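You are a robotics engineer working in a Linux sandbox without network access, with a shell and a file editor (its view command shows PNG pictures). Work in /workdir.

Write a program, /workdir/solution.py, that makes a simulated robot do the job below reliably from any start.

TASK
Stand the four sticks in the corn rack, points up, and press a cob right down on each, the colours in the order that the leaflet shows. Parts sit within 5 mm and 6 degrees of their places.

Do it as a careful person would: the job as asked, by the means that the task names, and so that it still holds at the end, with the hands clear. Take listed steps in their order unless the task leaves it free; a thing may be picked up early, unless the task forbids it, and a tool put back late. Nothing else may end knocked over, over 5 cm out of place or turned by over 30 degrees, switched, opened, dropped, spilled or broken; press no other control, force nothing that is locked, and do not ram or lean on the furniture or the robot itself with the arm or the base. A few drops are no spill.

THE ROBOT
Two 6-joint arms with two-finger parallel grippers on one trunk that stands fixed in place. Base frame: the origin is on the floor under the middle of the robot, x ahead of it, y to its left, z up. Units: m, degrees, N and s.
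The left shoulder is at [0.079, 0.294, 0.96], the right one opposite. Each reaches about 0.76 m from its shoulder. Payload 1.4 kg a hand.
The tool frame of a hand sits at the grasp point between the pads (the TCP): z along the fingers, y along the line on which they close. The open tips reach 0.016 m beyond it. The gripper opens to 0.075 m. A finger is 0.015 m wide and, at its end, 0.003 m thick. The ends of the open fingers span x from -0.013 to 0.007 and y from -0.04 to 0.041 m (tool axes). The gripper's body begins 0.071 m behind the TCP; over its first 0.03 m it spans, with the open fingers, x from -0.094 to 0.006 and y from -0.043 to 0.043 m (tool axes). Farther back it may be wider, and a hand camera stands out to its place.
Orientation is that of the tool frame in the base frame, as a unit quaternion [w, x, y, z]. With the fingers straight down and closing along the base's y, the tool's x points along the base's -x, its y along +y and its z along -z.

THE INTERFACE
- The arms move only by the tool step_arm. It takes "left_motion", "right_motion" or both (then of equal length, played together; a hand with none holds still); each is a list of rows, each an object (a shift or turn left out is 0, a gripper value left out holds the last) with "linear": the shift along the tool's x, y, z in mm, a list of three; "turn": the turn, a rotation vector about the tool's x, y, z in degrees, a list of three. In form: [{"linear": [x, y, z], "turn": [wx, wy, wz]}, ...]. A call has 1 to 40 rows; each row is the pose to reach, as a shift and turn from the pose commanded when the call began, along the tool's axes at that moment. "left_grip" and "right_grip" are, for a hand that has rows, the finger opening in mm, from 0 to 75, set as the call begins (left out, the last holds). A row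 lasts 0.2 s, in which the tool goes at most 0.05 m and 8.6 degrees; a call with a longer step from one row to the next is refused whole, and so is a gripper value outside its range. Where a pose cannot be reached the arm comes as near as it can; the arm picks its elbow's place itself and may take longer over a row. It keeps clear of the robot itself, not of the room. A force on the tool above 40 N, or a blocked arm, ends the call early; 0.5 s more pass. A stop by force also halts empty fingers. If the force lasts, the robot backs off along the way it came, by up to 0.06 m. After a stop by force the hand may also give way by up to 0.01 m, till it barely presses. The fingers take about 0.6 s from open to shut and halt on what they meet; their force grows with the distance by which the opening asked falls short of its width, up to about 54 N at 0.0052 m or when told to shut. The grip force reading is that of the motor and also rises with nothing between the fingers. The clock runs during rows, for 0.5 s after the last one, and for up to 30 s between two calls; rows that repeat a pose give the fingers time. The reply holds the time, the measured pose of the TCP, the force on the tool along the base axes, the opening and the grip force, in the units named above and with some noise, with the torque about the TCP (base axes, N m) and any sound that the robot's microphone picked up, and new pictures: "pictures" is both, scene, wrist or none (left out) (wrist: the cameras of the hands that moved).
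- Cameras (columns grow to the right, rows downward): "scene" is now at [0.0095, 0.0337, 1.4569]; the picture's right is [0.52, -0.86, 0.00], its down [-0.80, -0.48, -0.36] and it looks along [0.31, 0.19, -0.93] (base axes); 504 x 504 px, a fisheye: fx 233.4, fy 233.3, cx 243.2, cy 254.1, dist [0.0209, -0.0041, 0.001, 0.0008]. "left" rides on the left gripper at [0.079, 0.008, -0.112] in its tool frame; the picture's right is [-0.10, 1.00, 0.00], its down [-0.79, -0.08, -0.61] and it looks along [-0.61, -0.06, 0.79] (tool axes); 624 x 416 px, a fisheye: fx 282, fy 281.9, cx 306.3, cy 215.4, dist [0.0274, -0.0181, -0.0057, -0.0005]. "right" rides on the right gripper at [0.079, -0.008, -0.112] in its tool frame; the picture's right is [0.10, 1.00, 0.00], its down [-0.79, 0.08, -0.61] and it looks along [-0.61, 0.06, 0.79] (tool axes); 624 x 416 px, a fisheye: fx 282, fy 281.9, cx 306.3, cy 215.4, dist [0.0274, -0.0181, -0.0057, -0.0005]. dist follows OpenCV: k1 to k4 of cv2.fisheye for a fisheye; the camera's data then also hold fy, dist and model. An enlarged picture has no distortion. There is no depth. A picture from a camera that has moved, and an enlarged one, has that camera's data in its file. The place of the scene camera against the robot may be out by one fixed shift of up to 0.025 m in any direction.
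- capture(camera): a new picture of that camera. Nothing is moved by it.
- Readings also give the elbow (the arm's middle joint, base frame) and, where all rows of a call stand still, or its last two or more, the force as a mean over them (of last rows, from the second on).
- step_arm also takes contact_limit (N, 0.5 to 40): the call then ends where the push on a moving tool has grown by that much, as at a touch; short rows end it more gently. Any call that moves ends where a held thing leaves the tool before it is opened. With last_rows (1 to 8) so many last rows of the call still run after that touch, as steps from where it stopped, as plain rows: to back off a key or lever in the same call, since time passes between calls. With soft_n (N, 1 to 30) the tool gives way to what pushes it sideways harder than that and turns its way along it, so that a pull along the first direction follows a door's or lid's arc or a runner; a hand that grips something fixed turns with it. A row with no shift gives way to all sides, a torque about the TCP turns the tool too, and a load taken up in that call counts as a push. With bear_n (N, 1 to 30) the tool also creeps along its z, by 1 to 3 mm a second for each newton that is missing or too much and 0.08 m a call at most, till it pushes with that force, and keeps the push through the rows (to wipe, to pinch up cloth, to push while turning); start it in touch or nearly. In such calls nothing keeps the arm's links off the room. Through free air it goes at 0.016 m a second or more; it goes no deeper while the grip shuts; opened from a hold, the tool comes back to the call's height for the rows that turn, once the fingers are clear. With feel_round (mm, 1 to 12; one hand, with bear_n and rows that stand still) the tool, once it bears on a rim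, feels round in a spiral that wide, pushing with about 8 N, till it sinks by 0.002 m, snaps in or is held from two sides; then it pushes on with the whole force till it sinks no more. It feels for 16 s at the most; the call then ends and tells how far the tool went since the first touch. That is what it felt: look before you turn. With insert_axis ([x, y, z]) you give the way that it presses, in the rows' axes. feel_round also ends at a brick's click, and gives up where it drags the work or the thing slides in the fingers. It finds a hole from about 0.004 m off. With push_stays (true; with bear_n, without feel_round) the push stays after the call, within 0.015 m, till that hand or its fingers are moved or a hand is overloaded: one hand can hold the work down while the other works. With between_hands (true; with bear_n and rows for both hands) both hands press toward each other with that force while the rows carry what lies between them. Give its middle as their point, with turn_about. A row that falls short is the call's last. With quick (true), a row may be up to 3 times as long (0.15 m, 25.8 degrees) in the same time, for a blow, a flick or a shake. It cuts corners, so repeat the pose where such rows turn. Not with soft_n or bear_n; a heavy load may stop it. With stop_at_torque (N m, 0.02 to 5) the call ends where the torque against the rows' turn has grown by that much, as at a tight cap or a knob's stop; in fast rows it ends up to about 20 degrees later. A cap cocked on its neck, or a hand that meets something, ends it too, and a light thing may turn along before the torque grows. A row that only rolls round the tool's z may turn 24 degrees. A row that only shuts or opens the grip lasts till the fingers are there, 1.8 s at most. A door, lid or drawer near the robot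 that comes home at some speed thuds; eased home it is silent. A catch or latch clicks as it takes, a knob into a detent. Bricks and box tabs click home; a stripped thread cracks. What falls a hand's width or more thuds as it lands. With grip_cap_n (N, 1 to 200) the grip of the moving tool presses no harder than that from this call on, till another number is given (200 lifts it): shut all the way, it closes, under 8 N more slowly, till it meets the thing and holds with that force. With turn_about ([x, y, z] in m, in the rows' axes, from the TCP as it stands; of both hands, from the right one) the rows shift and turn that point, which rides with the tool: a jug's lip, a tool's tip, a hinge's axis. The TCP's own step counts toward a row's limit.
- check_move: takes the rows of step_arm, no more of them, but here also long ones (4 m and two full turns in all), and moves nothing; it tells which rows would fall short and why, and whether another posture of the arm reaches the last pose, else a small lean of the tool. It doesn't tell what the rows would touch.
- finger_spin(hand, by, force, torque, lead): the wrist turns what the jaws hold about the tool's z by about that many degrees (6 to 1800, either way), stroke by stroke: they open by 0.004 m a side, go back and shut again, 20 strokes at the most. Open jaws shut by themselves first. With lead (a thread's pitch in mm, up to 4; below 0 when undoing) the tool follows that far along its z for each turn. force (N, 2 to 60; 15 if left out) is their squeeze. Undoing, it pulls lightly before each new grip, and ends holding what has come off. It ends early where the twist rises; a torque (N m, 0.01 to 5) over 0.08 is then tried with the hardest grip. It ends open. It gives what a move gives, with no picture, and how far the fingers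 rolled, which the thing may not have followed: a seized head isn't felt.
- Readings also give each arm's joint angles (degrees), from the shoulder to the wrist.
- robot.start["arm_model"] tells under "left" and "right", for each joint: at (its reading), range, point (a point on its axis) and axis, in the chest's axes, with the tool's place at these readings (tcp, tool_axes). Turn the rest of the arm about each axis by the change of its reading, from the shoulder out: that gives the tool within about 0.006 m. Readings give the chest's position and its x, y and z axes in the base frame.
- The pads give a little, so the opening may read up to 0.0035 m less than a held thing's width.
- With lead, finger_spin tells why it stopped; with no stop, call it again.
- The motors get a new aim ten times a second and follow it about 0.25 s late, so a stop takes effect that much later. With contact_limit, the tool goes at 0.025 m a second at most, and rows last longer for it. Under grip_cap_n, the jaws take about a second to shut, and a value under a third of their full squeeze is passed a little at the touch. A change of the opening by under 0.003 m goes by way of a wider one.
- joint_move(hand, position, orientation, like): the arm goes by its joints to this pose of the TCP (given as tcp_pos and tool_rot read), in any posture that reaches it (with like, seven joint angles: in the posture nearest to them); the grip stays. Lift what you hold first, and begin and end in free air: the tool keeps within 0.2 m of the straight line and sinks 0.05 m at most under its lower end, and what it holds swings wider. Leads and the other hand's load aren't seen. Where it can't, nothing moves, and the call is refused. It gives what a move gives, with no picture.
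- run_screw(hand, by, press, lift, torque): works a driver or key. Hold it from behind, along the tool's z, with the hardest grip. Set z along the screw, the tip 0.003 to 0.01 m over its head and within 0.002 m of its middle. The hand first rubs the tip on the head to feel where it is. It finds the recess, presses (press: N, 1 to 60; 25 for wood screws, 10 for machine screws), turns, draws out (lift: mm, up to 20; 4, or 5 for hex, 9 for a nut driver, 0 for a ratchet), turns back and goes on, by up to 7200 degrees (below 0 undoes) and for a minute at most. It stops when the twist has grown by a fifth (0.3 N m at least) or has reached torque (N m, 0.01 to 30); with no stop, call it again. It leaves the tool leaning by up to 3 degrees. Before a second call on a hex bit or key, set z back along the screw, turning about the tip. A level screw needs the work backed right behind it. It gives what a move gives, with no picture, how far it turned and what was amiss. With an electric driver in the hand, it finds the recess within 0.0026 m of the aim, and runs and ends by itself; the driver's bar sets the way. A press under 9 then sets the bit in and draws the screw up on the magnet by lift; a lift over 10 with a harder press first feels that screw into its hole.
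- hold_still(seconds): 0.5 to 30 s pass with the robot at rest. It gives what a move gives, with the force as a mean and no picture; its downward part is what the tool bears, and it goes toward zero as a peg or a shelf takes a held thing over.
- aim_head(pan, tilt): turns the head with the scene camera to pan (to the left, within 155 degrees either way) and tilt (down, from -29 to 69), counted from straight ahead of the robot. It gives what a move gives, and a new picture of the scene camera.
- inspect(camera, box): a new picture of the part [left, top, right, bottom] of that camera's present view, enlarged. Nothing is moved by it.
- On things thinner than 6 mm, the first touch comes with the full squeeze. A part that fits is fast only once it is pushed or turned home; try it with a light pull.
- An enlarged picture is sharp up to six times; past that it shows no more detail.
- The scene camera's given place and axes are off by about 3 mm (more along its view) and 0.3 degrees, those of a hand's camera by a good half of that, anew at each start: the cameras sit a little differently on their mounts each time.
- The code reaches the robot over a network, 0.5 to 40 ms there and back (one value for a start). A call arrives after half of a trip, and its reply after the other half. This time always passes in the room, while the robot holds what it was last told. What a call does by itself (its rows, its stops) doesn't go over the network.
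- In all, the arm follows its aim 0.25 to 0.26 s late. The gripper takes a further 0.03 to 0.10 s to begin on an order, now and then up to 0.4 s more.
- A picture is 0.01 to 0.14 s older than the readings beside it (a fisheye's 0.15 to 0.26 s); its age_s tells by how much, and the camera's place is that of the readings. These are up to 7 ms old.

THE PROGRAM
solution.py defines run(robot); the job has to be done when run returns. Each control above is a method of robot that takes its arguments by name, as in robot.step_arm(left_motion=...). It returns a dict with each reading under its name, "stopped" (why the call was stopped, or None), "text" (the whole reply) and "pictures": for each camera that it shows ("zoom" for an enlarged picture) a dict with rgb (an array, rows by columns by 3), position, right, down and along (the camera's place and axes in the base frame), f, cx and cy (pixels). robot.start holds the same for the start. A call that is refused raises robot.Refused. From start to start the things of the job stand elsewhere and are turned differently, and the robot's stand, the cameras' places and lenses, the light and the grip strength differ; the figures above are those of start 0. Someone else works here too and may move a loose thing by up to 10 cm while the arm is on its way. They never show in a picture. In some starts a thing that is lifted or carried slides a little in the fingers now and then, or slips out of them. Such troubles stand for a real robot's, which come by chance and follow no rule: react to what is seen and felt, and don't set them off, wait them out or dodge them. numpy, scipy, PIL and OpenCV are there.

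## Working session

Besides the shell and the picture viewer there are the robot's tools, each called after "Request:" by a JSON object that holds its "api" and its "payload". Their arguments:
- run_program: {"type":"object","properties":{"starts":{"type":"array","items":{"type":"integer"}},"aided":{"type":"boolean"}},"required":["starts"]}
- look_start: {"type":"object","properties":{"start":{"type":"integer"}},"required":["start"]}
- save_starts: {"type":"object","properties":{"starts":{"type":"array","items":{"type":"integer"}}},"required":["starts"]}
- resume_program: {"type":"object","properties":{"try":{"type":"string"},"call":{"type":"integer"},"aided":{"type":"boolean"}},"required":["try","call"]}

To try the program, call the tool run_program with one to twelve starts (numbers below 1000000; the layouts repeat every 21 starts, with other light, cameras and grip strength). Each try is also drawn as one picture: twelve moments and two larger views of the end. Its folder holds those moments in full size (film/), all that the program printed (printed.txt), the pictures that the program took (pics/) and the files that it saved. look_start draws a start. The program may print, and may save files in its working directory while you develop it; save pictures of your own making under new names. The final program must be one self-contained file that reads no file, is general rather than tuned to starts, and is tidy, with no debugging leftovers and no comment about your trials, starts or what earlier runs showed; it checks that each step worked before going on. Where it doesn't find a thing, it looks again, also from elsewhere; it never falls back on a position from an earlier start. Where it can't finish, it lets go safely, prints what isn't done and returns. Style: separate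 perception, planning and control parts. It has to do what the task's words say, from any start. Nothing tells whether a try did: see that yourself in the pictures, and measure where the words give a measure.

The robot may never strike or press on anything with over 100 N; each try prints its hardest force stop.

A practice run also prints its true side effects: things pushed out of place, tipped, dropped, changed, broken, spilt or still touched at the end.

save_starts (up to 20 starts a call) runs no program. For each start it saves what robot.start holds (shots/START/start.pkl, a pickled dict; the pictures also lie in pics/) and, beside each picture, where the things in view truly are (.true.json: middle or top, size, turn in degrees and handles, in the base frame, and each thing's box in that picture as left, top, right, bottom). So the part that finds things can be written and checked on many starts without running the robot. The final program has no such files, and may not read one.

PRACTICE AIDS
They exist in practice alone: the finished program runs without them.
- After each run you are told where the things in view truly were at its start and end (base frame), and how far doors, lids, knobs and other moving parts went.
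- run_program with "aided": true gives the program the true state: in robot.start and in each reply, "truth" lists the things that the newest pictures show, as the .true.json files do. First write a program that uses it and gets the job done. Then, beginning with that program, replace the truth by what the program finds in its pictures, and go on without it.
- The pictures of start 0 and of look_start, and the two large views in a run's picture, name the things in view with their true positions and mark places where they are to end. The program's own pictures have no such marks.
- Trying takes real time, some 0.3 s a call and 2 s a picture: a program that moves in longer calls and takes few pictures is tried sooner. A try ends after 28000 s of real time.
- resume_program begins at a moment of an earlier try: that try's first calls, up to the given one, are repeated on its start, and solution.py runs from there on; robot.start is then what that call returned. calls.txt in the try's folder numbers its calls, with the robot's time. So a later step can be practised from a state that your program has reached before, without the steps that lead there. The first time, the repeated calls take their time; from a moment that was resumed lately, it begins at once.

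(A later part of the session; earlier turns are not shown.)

```bash
cd /workdir/runs/017_start7; cut -c1-230 log.txt | head -90; grep -n "PRINT\|STOP\|SOUND\|end," log.txt | cut -c1-150 | head -20
```

```text
56 91s   survey -> rack [572.6 127.2 739. ] yaw -84.2 order ['yellow', 'purple', 'white', 'red'] sides (np.float64(-0.35000000000000003), 0.6) sights 15 cost 53
   [('stick', [411, -113, 755], 17), ('stick', [422, -146, 754], 17), ('stick', [432, -178, 754], 17), ('yellow cob', [390, 186, 760], 0), ('white cob', [387, 107, 767], 0), ('stick', [401, -81, 754], 17), ('purple cob', [387, 340
56 91s supply wood 0
57 91s   find wood -> [[401, -80, 755], [411, -113, 754], [421, -146, 755], [431, -178, 755]]
57 91s pick right stick .
60 120s     fit001 ['r'] stick agree 0.98 moved [-2.4  0.1  1.6  0.2 -0.1  0. ] views
60 120s     fit002 ['r'] stick agree 0.90 moved [-1.5  0.4  3.5  0.2 -0.1  0. ] views
62 123s   creep right . . -> [ 0.5  1.2 -0.5] F [ 0.9 -0.5  0.6]
64 125s   creep right . . -> [-0.   0.8 -0.1] F [0.7 0.3 1.2]
65 126s   close_on right stick -> 0.0056
68 128s     fit003 ['r'] stick agree 0.98 moved [ 0.1  1.5  0.4  0.5 -0.4  0. ] views
68 128s pass_over right .
74 140s     fit004 ['r', 'l'] stick agree 0.98 0.95 moved [-0.1 -0.2  0.2  0.1  0.9 -0. ] views [-1.6 -0.1 -0.4  0.  -0.1 -0. ] [ 0.2  0.4 -1.6  0.   0.   0. ]
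77 144s   creep left . . -> [-1.2  0.2  0.1] F [-4.6  1.9  0.5]
79 146s   creep left . . -> [-0.7 -0.8  0.7] F [-3.1  1.6  1.5]
80 147s   close_on left stick -> 0.0055
84 151s     fit005 ['l'] stick agree 1.00 moved [ 0.1  0.4 -0.3  0.5  0.5 -0. ] views
84 151s set_in left 0 . .
92 172s     fit006 ['l*', 'r'] stick agree 1.00 0.93 moved [-0.2  0.4  0.5 -0.9  0.2  0. ] views [-2.9  1.5 -0.2 -0.1 -0.1 -0.1] [-1.2 -0.4 -1.5  0.  -0.1  0. ]
92 172s   take_aim left 0 . . -> offset [-4.9 -0.1 15.8] tilt 0.4 doubt 2.54 grip [ -0.7  -1.6 107.5] truth [0.568, 0.229, 0.864] tilt 1
100 179s   creep left . . -> [-1.8 -0.  -1. ] F [0.7 1.  0.4]
105 181s     fit007 ['l*', 'r', 's*'] stick agree 1.00 0.94 1.00 moved [-0.2 -0.9 -0.5 -0.   0.1 -0. ] views [-1.7  0.3  0.4 -0.  -0.1 -0. ] [-2.6 -1.1 -2.1  0.1 -0.2 -0. ] [-0.2  0.1  0.1  0.   0.  -0. ]
105 181s   take_aim left 0 . . -> offset [ 3.8  1.1 11.2] tilt 0.2 doubt 0.74 grip [ -0.6  -0.8 107.9] truth [0.575, 0.23, 0.86] tilt 0
114 193s   creep left . . -> [ 0.   0.4 -0.4] F [-2.3  1.   0.2]
119 196s     fit008 ['l*', 'r*', 's*'] stick agree 1.00 0.98 1.00 moved [ 0.3 -0.1 -0.3 -0.  -0.1 -0. ] views [-0.6  0.4  0.6 -0.  -0.  -0.1] [-0.7 -1.  -0.8  0.1 -0.  -0.1] [ 0.4 -0.1  0.2 -0.  -0.   0. ]
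119 196s   take_aim left 0 . . -> offset [0.9 0.8 6.5] tilt 0.1 doubt 0.43 grip [ -0.9  -0.7 108.2] truth [0.572, 0.23, 0.856] tilt 0
125 202s   creep left . . -> [-0.1  0.5 -0.1] F [-0.5  2.6  1.5]
126 203s   creep left . . -> [ 0.5 -0.1 -0.2] F [0.5 0.6 2.8]
127 204s   creep left . . -> [-0.4  0.1 -0.1] F [-1.3  1.1  2.3]
129 205s   creep left . . -> [0.3 0.2 0.4] F [ 0.7 -0.4  1.9]
130 206s   creep left . . -> [-0.   0.5 -0.1] F [0.9 0.2 1. ]
130 206s   enter left . -> True
132 208s   creep left . . -> [ 0.  -1.   0.9] F [1.1 0.6 2.3]
134 211s   push left . . -> [562.  233.6 854.2]
136 213s   creep left . . -> [ 0.2 -0.9 -0. ] F [0.4 0.1 0. ]
139 216s supply wood 1
142 224s   find wood -> [[411, -113, 755], [422, -145, 754], [432, -178, 755]]
142 224s pick left stick .
146 238s     fit009 ['l'] stick agree 0.98 moved [-6.3  0.   6.7  0.7  0.1 -0. ] views
146 238s     fit010 ['l'] stick agree 0.92 moved [-6.   1.5 -0.6  0.7 -0.4 -0. ] views
148 242s   creep left . . -> [-0.6 -0.6  0.4] F [ 0.8 -1.4  1.6]
153 246s   creep left . . -> [-0.2 -1.1  3.8] F [ 0.9 -2.   0.1]
154 246s   close_on left stick -> 0.0059
157 249s     fit011 ['l'] stick agree 0.84 moved [ 0.7  1.3  0.9 -0.2  0.5  0. ] views
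157 249s pass_over left .
163 265s     fit012 ['l', 'r'] stick agree 0.88 0.96 moved [-0.7 -1.2  1.  -0.3 -0.5 -0. ] views [-1.4 -0.4 -0.5  0.  -0.   0. ] [-0.7 -1.   0.9  0.  -0.   0. ]
166 269s   creep right . . -> [-1.  -0.4 -0.3] F [ 0.9  2.8 -1.2]
169 272s   creep right . . -> [-0.7 -0.7  0.8] F [-1.  -3.1  0.5]
170 273s   close_on right stick -> 0.0050
174 276s     fit013 ['r'] stick agree 0.99 moved [ 4.3 -3.8 -3.3 -1.3 -2.1  0. ] views
174 276s pass_over right .
182 297s     fit014 ['r', 'l'] stick agree 0.99 0.99 moved [-0.4  3.5  1.6  1.7  1.9  0.1] views [-0.1  0.8 -1.  -0.   0.  -0. ] [ 1.  -0.3 -0.9  0.   0.   0. ]
184 301s   creep left . . -> [ 0.6 -0.5  1.8] F [-0.9  2.   2.6]
186 303s   creep left . . -> [0.6 0.2 1.1] F [1.5 1.3 0.5]
187 304s   close_on left stick -> 0.0055
191 307s     fit015 ['l'] stick agree 1.00 moved [ 0.1 -0.7 -0.6  0.1  0.  -0. ] views
191 307s pass_over left .
199 324s     fit016 ['l', 'r'] stick agree 0.97 0.91 moved [ 0.4  0.2 -0.3 -0.4  0.6 -0. ] views [ 1.8 -0.5 -0.8  0.   0.1  0. ] [ 0.   0.9 -1.7 -0.  -0.   0. ]
205 330s   creep right . . -> [-2.1 -0.1  3.6] F [3.6 1.3 0.3]
211 335s   creep right . . -> [0.2 0.2 3.8] F [-0.2  0.  -0.6]
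212 336s   close_on right stick -> 0.0048
216 340s     fit017 ['r'] stick agree 0.94 moved [-0.6  1.7 -0.8  2.   0.8 -0. ] views
216 340s set_in right 1 . .
224 359s     fit018 ['r*', 'l'] stick agree 0.96 0.83 moved [ 1.  -1.2  0.1 -1.6 -1.8  0. ] views [-2.  -1.8 -3.   0.1 -0.1 -0.1] [ 1.5 -0.3 -0.7  0.   0.1 -0. ]
224 359s   take_aim right 1 . . -> offset [ 0.2 -3.4 18.1] tilt 1.9 doubt 2.54 grip [ 0.5 -1.5 76.4] truth [0.576, 0.154, 0.868] tilt 2
233 368s   creep right . . -> [ -0.7  -0.8 -10.7] F [-8.1 -7.8 -0.1]
237 370s     fit019 ['r*', 'l'] stick agree 0.95 0.85 moved [-1.4  1.2  0.6 -0.  -0.2 -0. ] views [-0.1 -3.3 -4.7  0.2 -0.  -0. ] [ 1.6 -0.7 -0.8  0.1  0.1  0. ]
237 370s   take_aim right 1 . . -> offset [-1.7  0.5 22.7] tilt 1.2 doubt 2.54 grip [ 2.2 -2.7 75.8] truth [0.575, 0.158, 0.873] tilt 1
246 383s   creep right . . -> [270.1 245.4  60.6] F [1.8 2.3 0.6]
250 385s     fit020 ['r', 'l'] stick agree 0.98 0.88 moved [ 0.5 -0.8 -0.6 -0.4  0.2 -0. ] views [-0.5  1.2  0.4 -0.1 -0.  -0. ] [-0.2 -1.1 -0.5  0.1 -0.1  0.1]
250 385s   take_aim right 1 . . -> offset [-261.8 -237.4  -43.6] tilt 4.6 doubt 5.01 grip [ 1.5 -2.4 76.4] truth [0.314, -0.083, 0.805] tilt 5
261 414s   creep right . . -> [-0.3 -0.1  6.5] F [6.9 4.8 1.2]
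266 416s     fit021 ['r', 'l', 's'] stick agree 0.98 0.83 1.00 moved [-4.   3.9  1.3  2.3  2.1 -0. ] views [ 0.3 -1.6 -2.7  0.1  0.  -0. ] [ 1.6  1.1 -0.1 -0.1  0.1  0.1] [-1.1 -0.5 -0.1  0.1 -0.2  0. ]
266 416s   take_aim right 1 . . -> offset [-6.9 -5.4  3.4] tilt 3.6 doubt 4.07 grip [ 2.6 -3.2 75.4] truth [0.574, 0.153, 0.85] tilt 4
276 432s   creep right . . -> [1.4 0.4 5.4] F [8.6 7.7 0.4]
281 434s     fit022 ['r', 'l', 's'] stick agree 0.95 0.98 1.00 moved [-0.4 -0.8  0.6 -0.2  0.4  0. ] views [-0.8 -1.6 -1.4  0.1 -0.  -0. ] [ 1.   1.1 -0.1 -0.1  0.1  0. ] [-0.4 -0.3 -0.   0.  -0.1  0. ]
281 434s   take_aim right 1 . . -> offset [-0.8 -2.9  3.6] tilt 1.4 doubt 4.21 grip [ 2.5 -2.8 74.9] truth [0.578, 0.156, 0.85] tilt 1
291 448s   creep right . . -> [ 0.5 -0.3  6.6] F [-6.1 -5.3  0.2]
296 450s     fit023 ['r', 'l', 's'] stick agree 0.97 0.88 1.00 moved [ 1.3  0.1 -1.1  0.3 -0.5  0. ] views [-0.3 -1.4 -0.6  0.1 -0.  -0. ] [-0.1  1.  -0.1 -0.1 -0.  -0. ] [-0.4 -0.3  0.   0.  -0.1  0. ]
296 450s   take_aim right 1 . . -> offset [-1.   0.3  3.9] tilt 0.7 doubt 4.08 grip [ 1.9 -2.5 75.9] truth [0.577, 0.158, 0.852] tilt 0
305 466s   creep right . . -> [-0.8 -0.4 -4. ] F [-2.4 -2.8  0.8]
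310 468s     fit024 ['r', 'l', 's'] stick agree 0.95 0.99 1.00 moved [-1.1  0.5  0.6  0.6  1.  -0. ] views [-0.9 -1.1 -0.7  0.1 -0.  -0. ] [ 0.6  0.8 -0.  -0.1  0.1  0. ] [-0.4 -0.2 -0.   0.  -0.   0. ]
310 468s   take_aim right 1 . . -> offset [ 0.9 -1.  16.9] tilt 0.9 doubt 4.54 grip [ 1.7 -2.2 75.4] truth [0.579, 0.158, 0.864] tilt 1
319 481s   creep right . . -> [ -2.1  -1.1 -10.5] F [-8.2 -6.3 -0.1]
324 483s     fit025 ['r', 'l', 's'] stick agree 0.98 0.99 1.00 moved [-0.3  0.3 -0.1 -0.   0.2 -0. ] views [-0.3 -0.9 -0.2  0.  -0.  -0. ] [-0.3  0.7 -0.1 -0.  -0.  -0. ] [-0.5 -0.3 -0.   0.  -0.1  0. ]
324 483s   take_aim right 1 . . -> offset [ 2.1  2.7 22.7] tilt 0.8 doubt 4.34 grip [ 1.7 -2.5 75.6] truth [0.579, 0.159, 0.87] tilt 1
333 492s   creep right . . -> [-0.3 -0.9 -1.7] F [3.3 3.  1.5]
333 492s PRINT stick for hole 2: the stick cannot be lined up
333 492s get_clear
334 494s set_in right 1 . .
88:333 492s PRINT stick for hole 2: the stick cannot be lined up
115:424 611s PRINT stick for hole 2: the stick cannot be lined up
142:533 743s PRINT stick for hole 2: the stick cannot be lined up
169:641 868s PRINT stick for hole 2: the stick cannot be lined up
196:740 987s PRINT stick for hole 2: the stick cannot be lined up
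223:838 1113s PRINT stick for hole 2: the stick cannot be lined up
252:925 1231s PRINT stick for hole 3: the stick cannot be lined up
279:1037 1343s PRINT stick for hole 3: the stick cannot be lined up
306:1145 1437s PRINT stick for hole 3: the stick cannot be lined up
333:1256 1542s PRINT stick for hole 3: the stick cannot be lined up
360:1363 1628s PRINT stick for hole 3: the stick cannot be lined up
387:1465 1755s PRINT stick for hole 3: the stick cannot be lined up
416:1581 1894s PRINT stick for hole 4: the stick cannot be lined up
442:1672 1989s   STOPPED: stopped in row 5 (left hand): the force on the tool passed its limit at 40 N (the readings are from after the stop); the com
443:1672 1996s PRINT stick for hole 4: the left arm was stopped (stopped in row 5 (left hand): the force on the tool passed its limit at 40 N (the rea
454:1709 2059s PRINT stick for hole 4: the stick in the right hand cannot be made out
481:1823 2201s PRINT stick for hole 4: the stick cannot be lined up
508:1921 2302s PRINT stick for hole 4: the stick cannot be lined up
512:1929 2313s PRINT stick for hole 4: the left hand does not see the stick
517:1930 2315s PRINT yellow cob for hole 1: no free path for the right arm
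```

View /workdir/runs/017_start7/film.png

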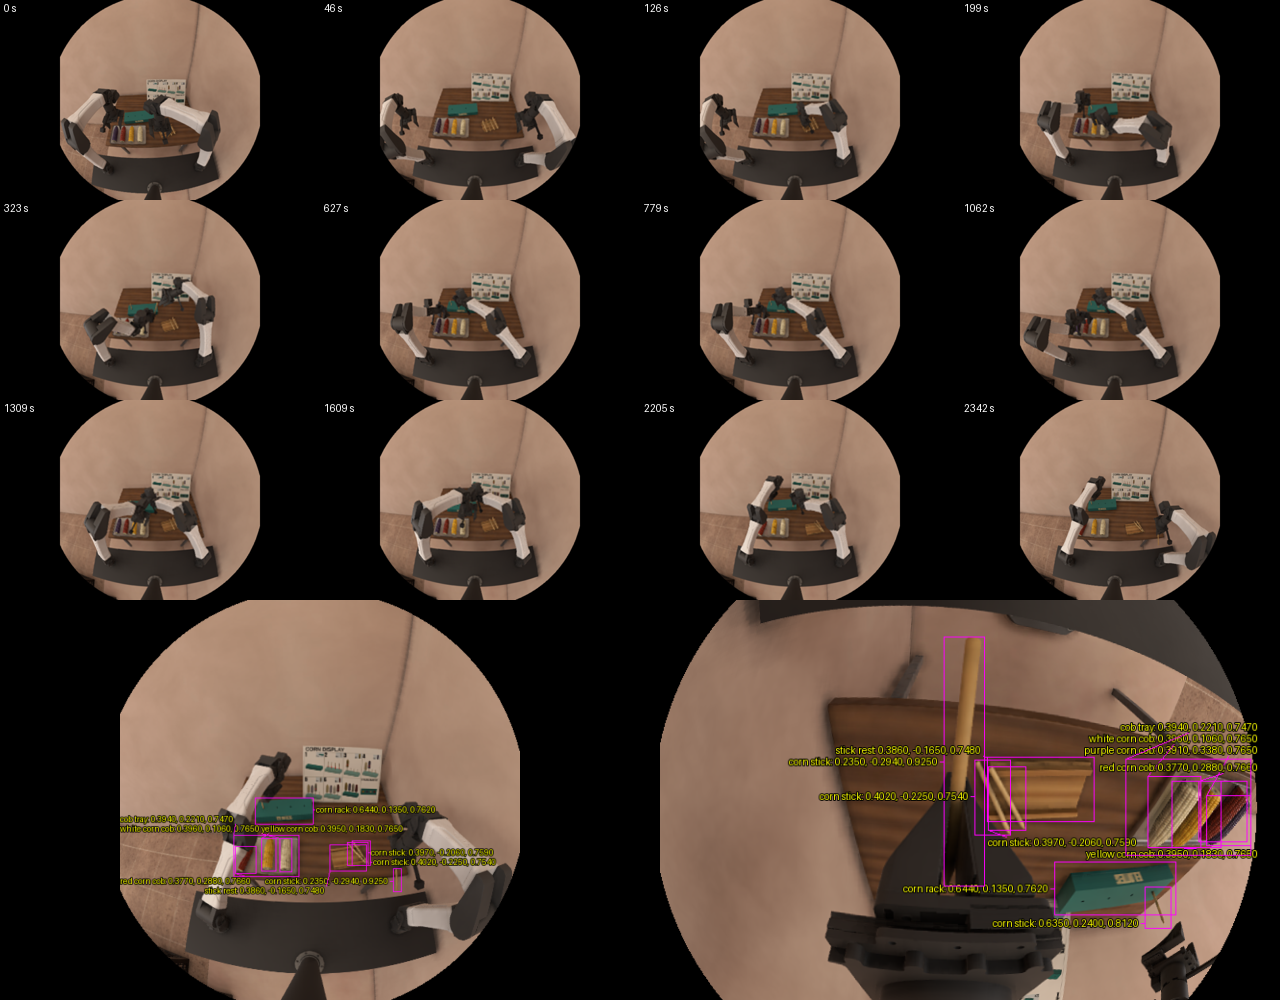

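```bash
cd /workdir/dev; wc -l parts/*.py dbg.py; cat parts/10_geometry.py parts/20_things.py
```

```text
   189 parts/10_geometry.py
    95 parts/20_things.py
   351 parts/30_view.py
   243 parts/40_parts.py
   121 parts/45_table.py
   247 parts/50_room.py
   166 parts/55_grips.py
   176 parts/60_body.py
   189 parts/70_scout.py
   285 parts/80_job.py
    94 dbg.py
  2156 total
"""Stand four sticks in the corn rack and press a cob down on each, in the leaflet's order.

The arms' readings are too rough for the job, so the program first calibrates both arms and
all cameras on the rack. Every part is picked up lying, passed between the hands where that
gives a better hold, and guided into place under the eyes of both hand cameras.

Parts: geometry and kinematics, perception, planning, control. Lengths are in metres and
angles in radians; poses are 4 x 4 matrices in the base frame.
"""
import copy
import itertools
from dataclasses import dataclass, field, replace

import cv2
import numpy as np
from scipy import ndimage
from scipy.optimize import least_squares
from scipy.spatial.transform import Rotation

# ======================================================================================
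# Geometry and kinematics
# ======================================================================================

DEG = np.pi / 180
X, Y, Z = np.eye(3)
HANDS = ("left", "right")
SIGN = {"left": 1.0, "right": -1.0}
OTHER = {"left": "right", "right": "left"}


class Trouble(Exception):
    """A step did not work."""


def unit(v):
    return v / np.maximum(np.linalg.norm(v, axis=-1, keepdims=True), 1e-12)


def angle_between(a, b):
    return np.arccos(np.clip(np.sum(unit(a) * unit(b), -1), -1, 1))


def heading(angle):
    return np.stack([np.cos(angle), np.sin(angle), np.zeros_like(angle)], -1)


def turn(axis, angle):
    """Rotation about coordinate axis 0, 1 or 2, for one angle or an array of them."""
    angle = np.asarray(angle, float)
    i, j = (axis + 1) % 3, (axis + 2) % 3
    rot = np.zeros(angle.shape + (3, 3))
    rot[..., axis, axis] = 1
    rot[..., i, i] = rot[..., j, j] = np.cos(angle)
    rot[..., j, i] = np.sin(angle)
    rot[..., i, j] = -rot[..., j, i]
    return rot


def pose_of(position, rot=np.eye(3)):
    position = np.asarray(position, float)
    pose = np.zeros(np.broadcast_shapes(position.shape[:-1], rot.shape[:-2]) + (4, 4))
    pose[..., :3, :3], pose[..., :3, 3], pose[..., 3, 3] = rot, position, 1
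    return pose


def inverse(pose):
    rot = np.swapaxes(pose[..., :3, :3], -1, -2)
    return pose_of(-(rot @ pose[..., :3, 3:])[..., 0], rot)


def apply(pose, points):
    """Points carried by one pose, or by each of an array of poses."""
    points = np.asarray(points, float)
    if points.ndim == 1:
        return pose[..., :3, :3] @ points + pose[..., :3, 3]
    return points @ np.swapaxes(pose[..., :3, :3], -1, -2) + pose[..., None, :3, 3]


def shifted(pose, shift):
    return pose_of(pose[..., :3, 3] + shift, pose[..., :3, :3])


def nudge(six):
    """The pose that six numbers stand for: a shift and a rotation vector."""
    return pose_of(six[..., :3], Rotation.from_rotvec(six[..., 3:]).as_matrix())


def difference(a, b):
    """The six numbers that lead from pose a to pose b, in a's axes."""
    step = inverse(a) @ b
    return np.concatenate([step[..., :3, 3], Rotation.from_matrix(step[..., :3, :3]).as_rotvec()], -1)


def between(a, b, fractions):
    return a @ nudge(np.outer(fractions, difference(a, b)))


def swing(a, b):
    """The smallest rotation that takes direction a to direction b."""
    return Rotation.from_rotvec(unit(np.cross(a, b)) * angle_between(a, b)).as_matrix()


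def slopes(function, at, step=1e-5):
    """Numerical derivative of a vector function, one column for each argument."""
    base = function(at)
    return np.stack([(function(at + step * e) - base) / step for e in np.eye(len(at))], -1)


# Joints are counted as: azimuth, shoulder, elbow, wrist pitch, wrist yaw, roll.
# At zero the upper arm is upright, and the forearm and the tool point ahead.
ARM_ROOT = {hand: np.array([0.06, 0.3 * SIGN[hand], 0.96]) for hand in HANDS}
SHOULDER_OFFSET, UPPER_ARM, WRIST_LINK = 0.02, 0.264, 0.074
FOREARM = np.array([0.245, 0.0, 0.06])
WRIST_TO_TCP = np.array([0.044, 0.0, 0.1663])
TOOL_AT_ZERO = np.array([[0.0, 0.0, 1.0], [0.0, 1.0, 0.0], [-1.0, 0.0, 0.0]])
ELBOW_STRAIGHT = -np.arctan2(FOREARM[0], FOREARM[2])
JOINT_LOW = np.array([-100 * DEG, -60 * DEG, ELBOW_STRAIGHT, -88 * DEG, -88 * DEG, -118 * DEG])
JOINT_HIGH = np.array([100, 118, 85, 88, 88, 118]) * DEG


def tool_axes(azimuth, pitch, roll=0.0):
    """Tool orientation: pointing to the azimuth, down by the pitch, camera underneath at no roll."""
    return turn(2, azimuth) @ turn(1, pitch) @ turn(0, roll) @ TOOL_AT_ZERO


def joints_from_reading(hand, degrees):
    a, s = np.array(degrees, float) * DEG, SIGN[hand]
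    return np.array([-s * a[0], a[1], a[3] - np.pi / 2, a[4], s * (a[5] - np.pi / 2), -s * a[6]])


def link_frames(hand, q):
    """Frames at the shoulder, the elbow, the wrist's pitch joint, its yaw joint, and the tool."""
    base = turn(2, q[..., 0])
    upper = base @ turn(1, q[..., 1])
    fore = upper @ turn(1, q[..., 2])
    wrist = fore @ turn(1, q[..., 3])
    palm = wrist @ turn(2, q[..., 4])
    tool = palm @ turn(0, q[..., 5]) @ TOOL_AT_ZERO
    shoulder_at = ARM_ROOT[hand] + base[..., 0] * SHOULDER_OFFSET
    elbow_at = shoulder_at + upper[..., 2] * UPPER_ARM
    wrist_at = elbow_at + fore @ FOREARM
    palm_at = wrist_at + wrist[..., 0] * WRIST_LINK
    return (pose_of(shoulder_at, upper), pose_of(elbow_at, fore), pose_of(wrist_at, wrist),
            pose_of(palm_at, palm), pose_of(palm_at + tool @ WRIST_TO_TCP, tool))


def forward(hand, q):
    return link_frames(hand, q)[-1]


def solve_joints(hand, pose):
    """Joint angles for a tool pose; beyond its reach the elbow comes out straight."""
    rot = pose[..., :3, :3]
    palm = pose[..., :3, 3] - rot @ WRIST_TO_TCP - ARM_ROOT[hand]
    azimuth = np.arctan2(palm[..., 1], palm[..., 0])
    m = turn(2, -azimuth) @ rot @ TOOL_AT_ZERO.T
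    pitch = np.arctan2(-m[..., 2, 0], m[..., 0, 0])
    out = np.hypot(palm[..., 0], palm[..., 1]) - SHOULDER_OFFSET - WRIST_LINK * np.cos(pitch)
    up = palm[..., 2] + WRIST_LINK * np.sin(pitch)
    a, b = UPPER_ARM, np.linalg.norm(FOREARM)
    bend = np.arccos(np.clip((out ** 2 + up ** 2 - a * a - b * b) / (2 * a * b), -1, 1))
    shoulder = np.arctan2(out, up) - np.arctan2(b * np.sin(bend), a + b * np.cos(bend))
    elbow = bend + ELBOW_STRAIGHT
    wrist = (pitch - shoulder - elbow + np.pi) % (2 * np.pi) - np.pi
    return np.stack([azimuth, shoulder, elbow, wrist, np.arcsin(np.clip(m[..., 1, 0], -1, 1)),
                     np.arctan2(-m[..., 1, 2], m[..., 1, 1])], -1)


def joint_room(q):
    """How far the joints are from their limits; a nearly straight elbow counts as at its limit."""
    room = np.minimum(q - JOINT_LOW, JOINT_HIGH - q)
    room[..., 2] = np.minimum(room[..., 2], q[..., 2] - ELBOW_STRAIGHT - 9 * DEG)
    return room.min(-1)


def gravity_torques(hand, q):
    """Rough torque of the arm's own weight on each joint, in N m."""
    shoulder, elbow, wrist, palm, tool = link_frames(hand, q)
    at = [f[..., :3, 3] for f in (shoulder, elbow, wrist, palm)]
    masses = ((1.5, (at[0] + at[1]) / 2), (1.0, (at[1] + at[2]) / 2), (0.5, at[3]),
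              (1.0, at[3] + 0.066 * tool[..., :3, 2]))
    axes = (shoulder[..., :3, 1],) * 3 + (palm[..., :3, 2],)
    torques = np.zeros(q.shape)
    for j in range(4):
        moment = sum(mass * np.cross(centre - at[j], -9.81 * Z) for mass, centre in masses[j:])
        torques[..., j + 1] = np.sum(axes[j] * moment, -1)
    return torques


# ======================================================================================
# The things of the job
# ======================================================================================

TABLE_HEIGHT_GUESS = 0.74
CLUTTER_HEIGHT = 0.017      # the tray's rim and the stick rest stay below this

# The rack's frame lies on the table under its middle; x runs along the holes, from left
# to right for someone who faces the label.
RACK_HALF = np.array([0.145, 0.055])
RACK_HEIGHT = 0.045
RACK_CORNERS = np.array([[sx * RACK_HALF[0], sy * RACK_HALF[1], z] for z in (RACK_HEIGHT, 0.0)
                         for sx, sy in ((-1, -1), (1, -1), (1, 1), (-1, 1))])
HOLE_RADIUS = 0.0045
RACK_HOLES = np.array([[x, 0.0, RACK_HEIGHT] for x in (-0.105, -0.035, 0.035, 0.105)])

# The leaflet's frame lies in the middle of its lower edge; x runs to the right and y up the sheet.
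LEAFLET_SIZE = np.array([0.424, 0.3])
LEAFLET_SLOPE = 60 * DEG
LEAFLET_CORNERS = np.array([[-0.5, 0, 0], [0.5, 0, 0], [0.5, 1, 0], [-0.5, 1, 0]]) * np.r_[LEAFLET_SIZE, 0]


@dataclass(frozen=True)
class Shape:
    """A body of revolution: its radius at some distances from its foot."""
    name: str
    heights: tuple
    radii: tuple
    roughness: float        # how far its outline strays from that
    weight: float           # in N
    seat: float             # height of its foot over the rack's top when it is right down

    @property
    def length(self):
        return self.heights[-1]

    @property
    def radius(self):
        return max(self.radii)

    def radius_at(self, heights):
        return np.interp(heights, self.heights, self.radii)


STICK = Shape("stick", (0, 0.001, 0.118, 0.13), (0.0025, 0.0035, 0.0035, 0.0007), 0.0002, 0.0, -0.038)
COB = Shape("cob", (0, 0.006, 0.1, 0.13, 0.15), (0.017, 0.0215, 0.021, 0.016, 0.006), 0.001, 2.1, 0.052)

# Tints (log of red over green, and of blue over green), and how much they vary.
TINTS = {"wood": (0.26, -0.42, 0.1, 0.12), "white": (0.15, -0.3, 0.08, 0.09), "yellow": (0.35, -1.1, 0.13, 0.3),
         "red": (0.9, -0.35, 0.25, 0.18), "purple": (0.28, 0.2, 0.14, 0.13),
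         "paper": (0.15, -0.2, 0.1, 0.1), "table": (0.41, -0.4, 0.08, 0.09)}
COB_COLOURS = ("white", "yellow", "red", "purple")


@dataclass(eq=False)
class Part:
    """A stick or a cob. Its frame lies in the middle of its foot, with z toward its point."""
    shape: Shape
    pose: np.ndarray
    colour: str = "wood"

    def at(self, height):
        return self.pose[:3, 3] + np.multiply.outer(height, self.axis)

    @property
    def axis(self):
        return self.pose[:3, 2]

    @property
    def middle(self):
        return self.at(self.shape.length / 2)

    @property
    def ends(self):
        return self.at(np.array([0, self.shape.length]))

    def __str__(self):
        return name_of(self.colour)


def name_of(colour):
    return "stick" if colour == "wood" else f"{colour} cob"


def shape_of(colour):
    return STICK if colour == "wood" else COB


def part_pose(foot, axis):
    """A part's frame; its x points down if the part lies, and ahead if it stands."""
    axis = unit(np.asarray(axis, float))
    across = unit(np.cross(axis, X if abs(axis[2]) > 0.9 else -Z))
    return pose_of(foot, np.stack([np.cross(across, axis), across, axis], -1))
```

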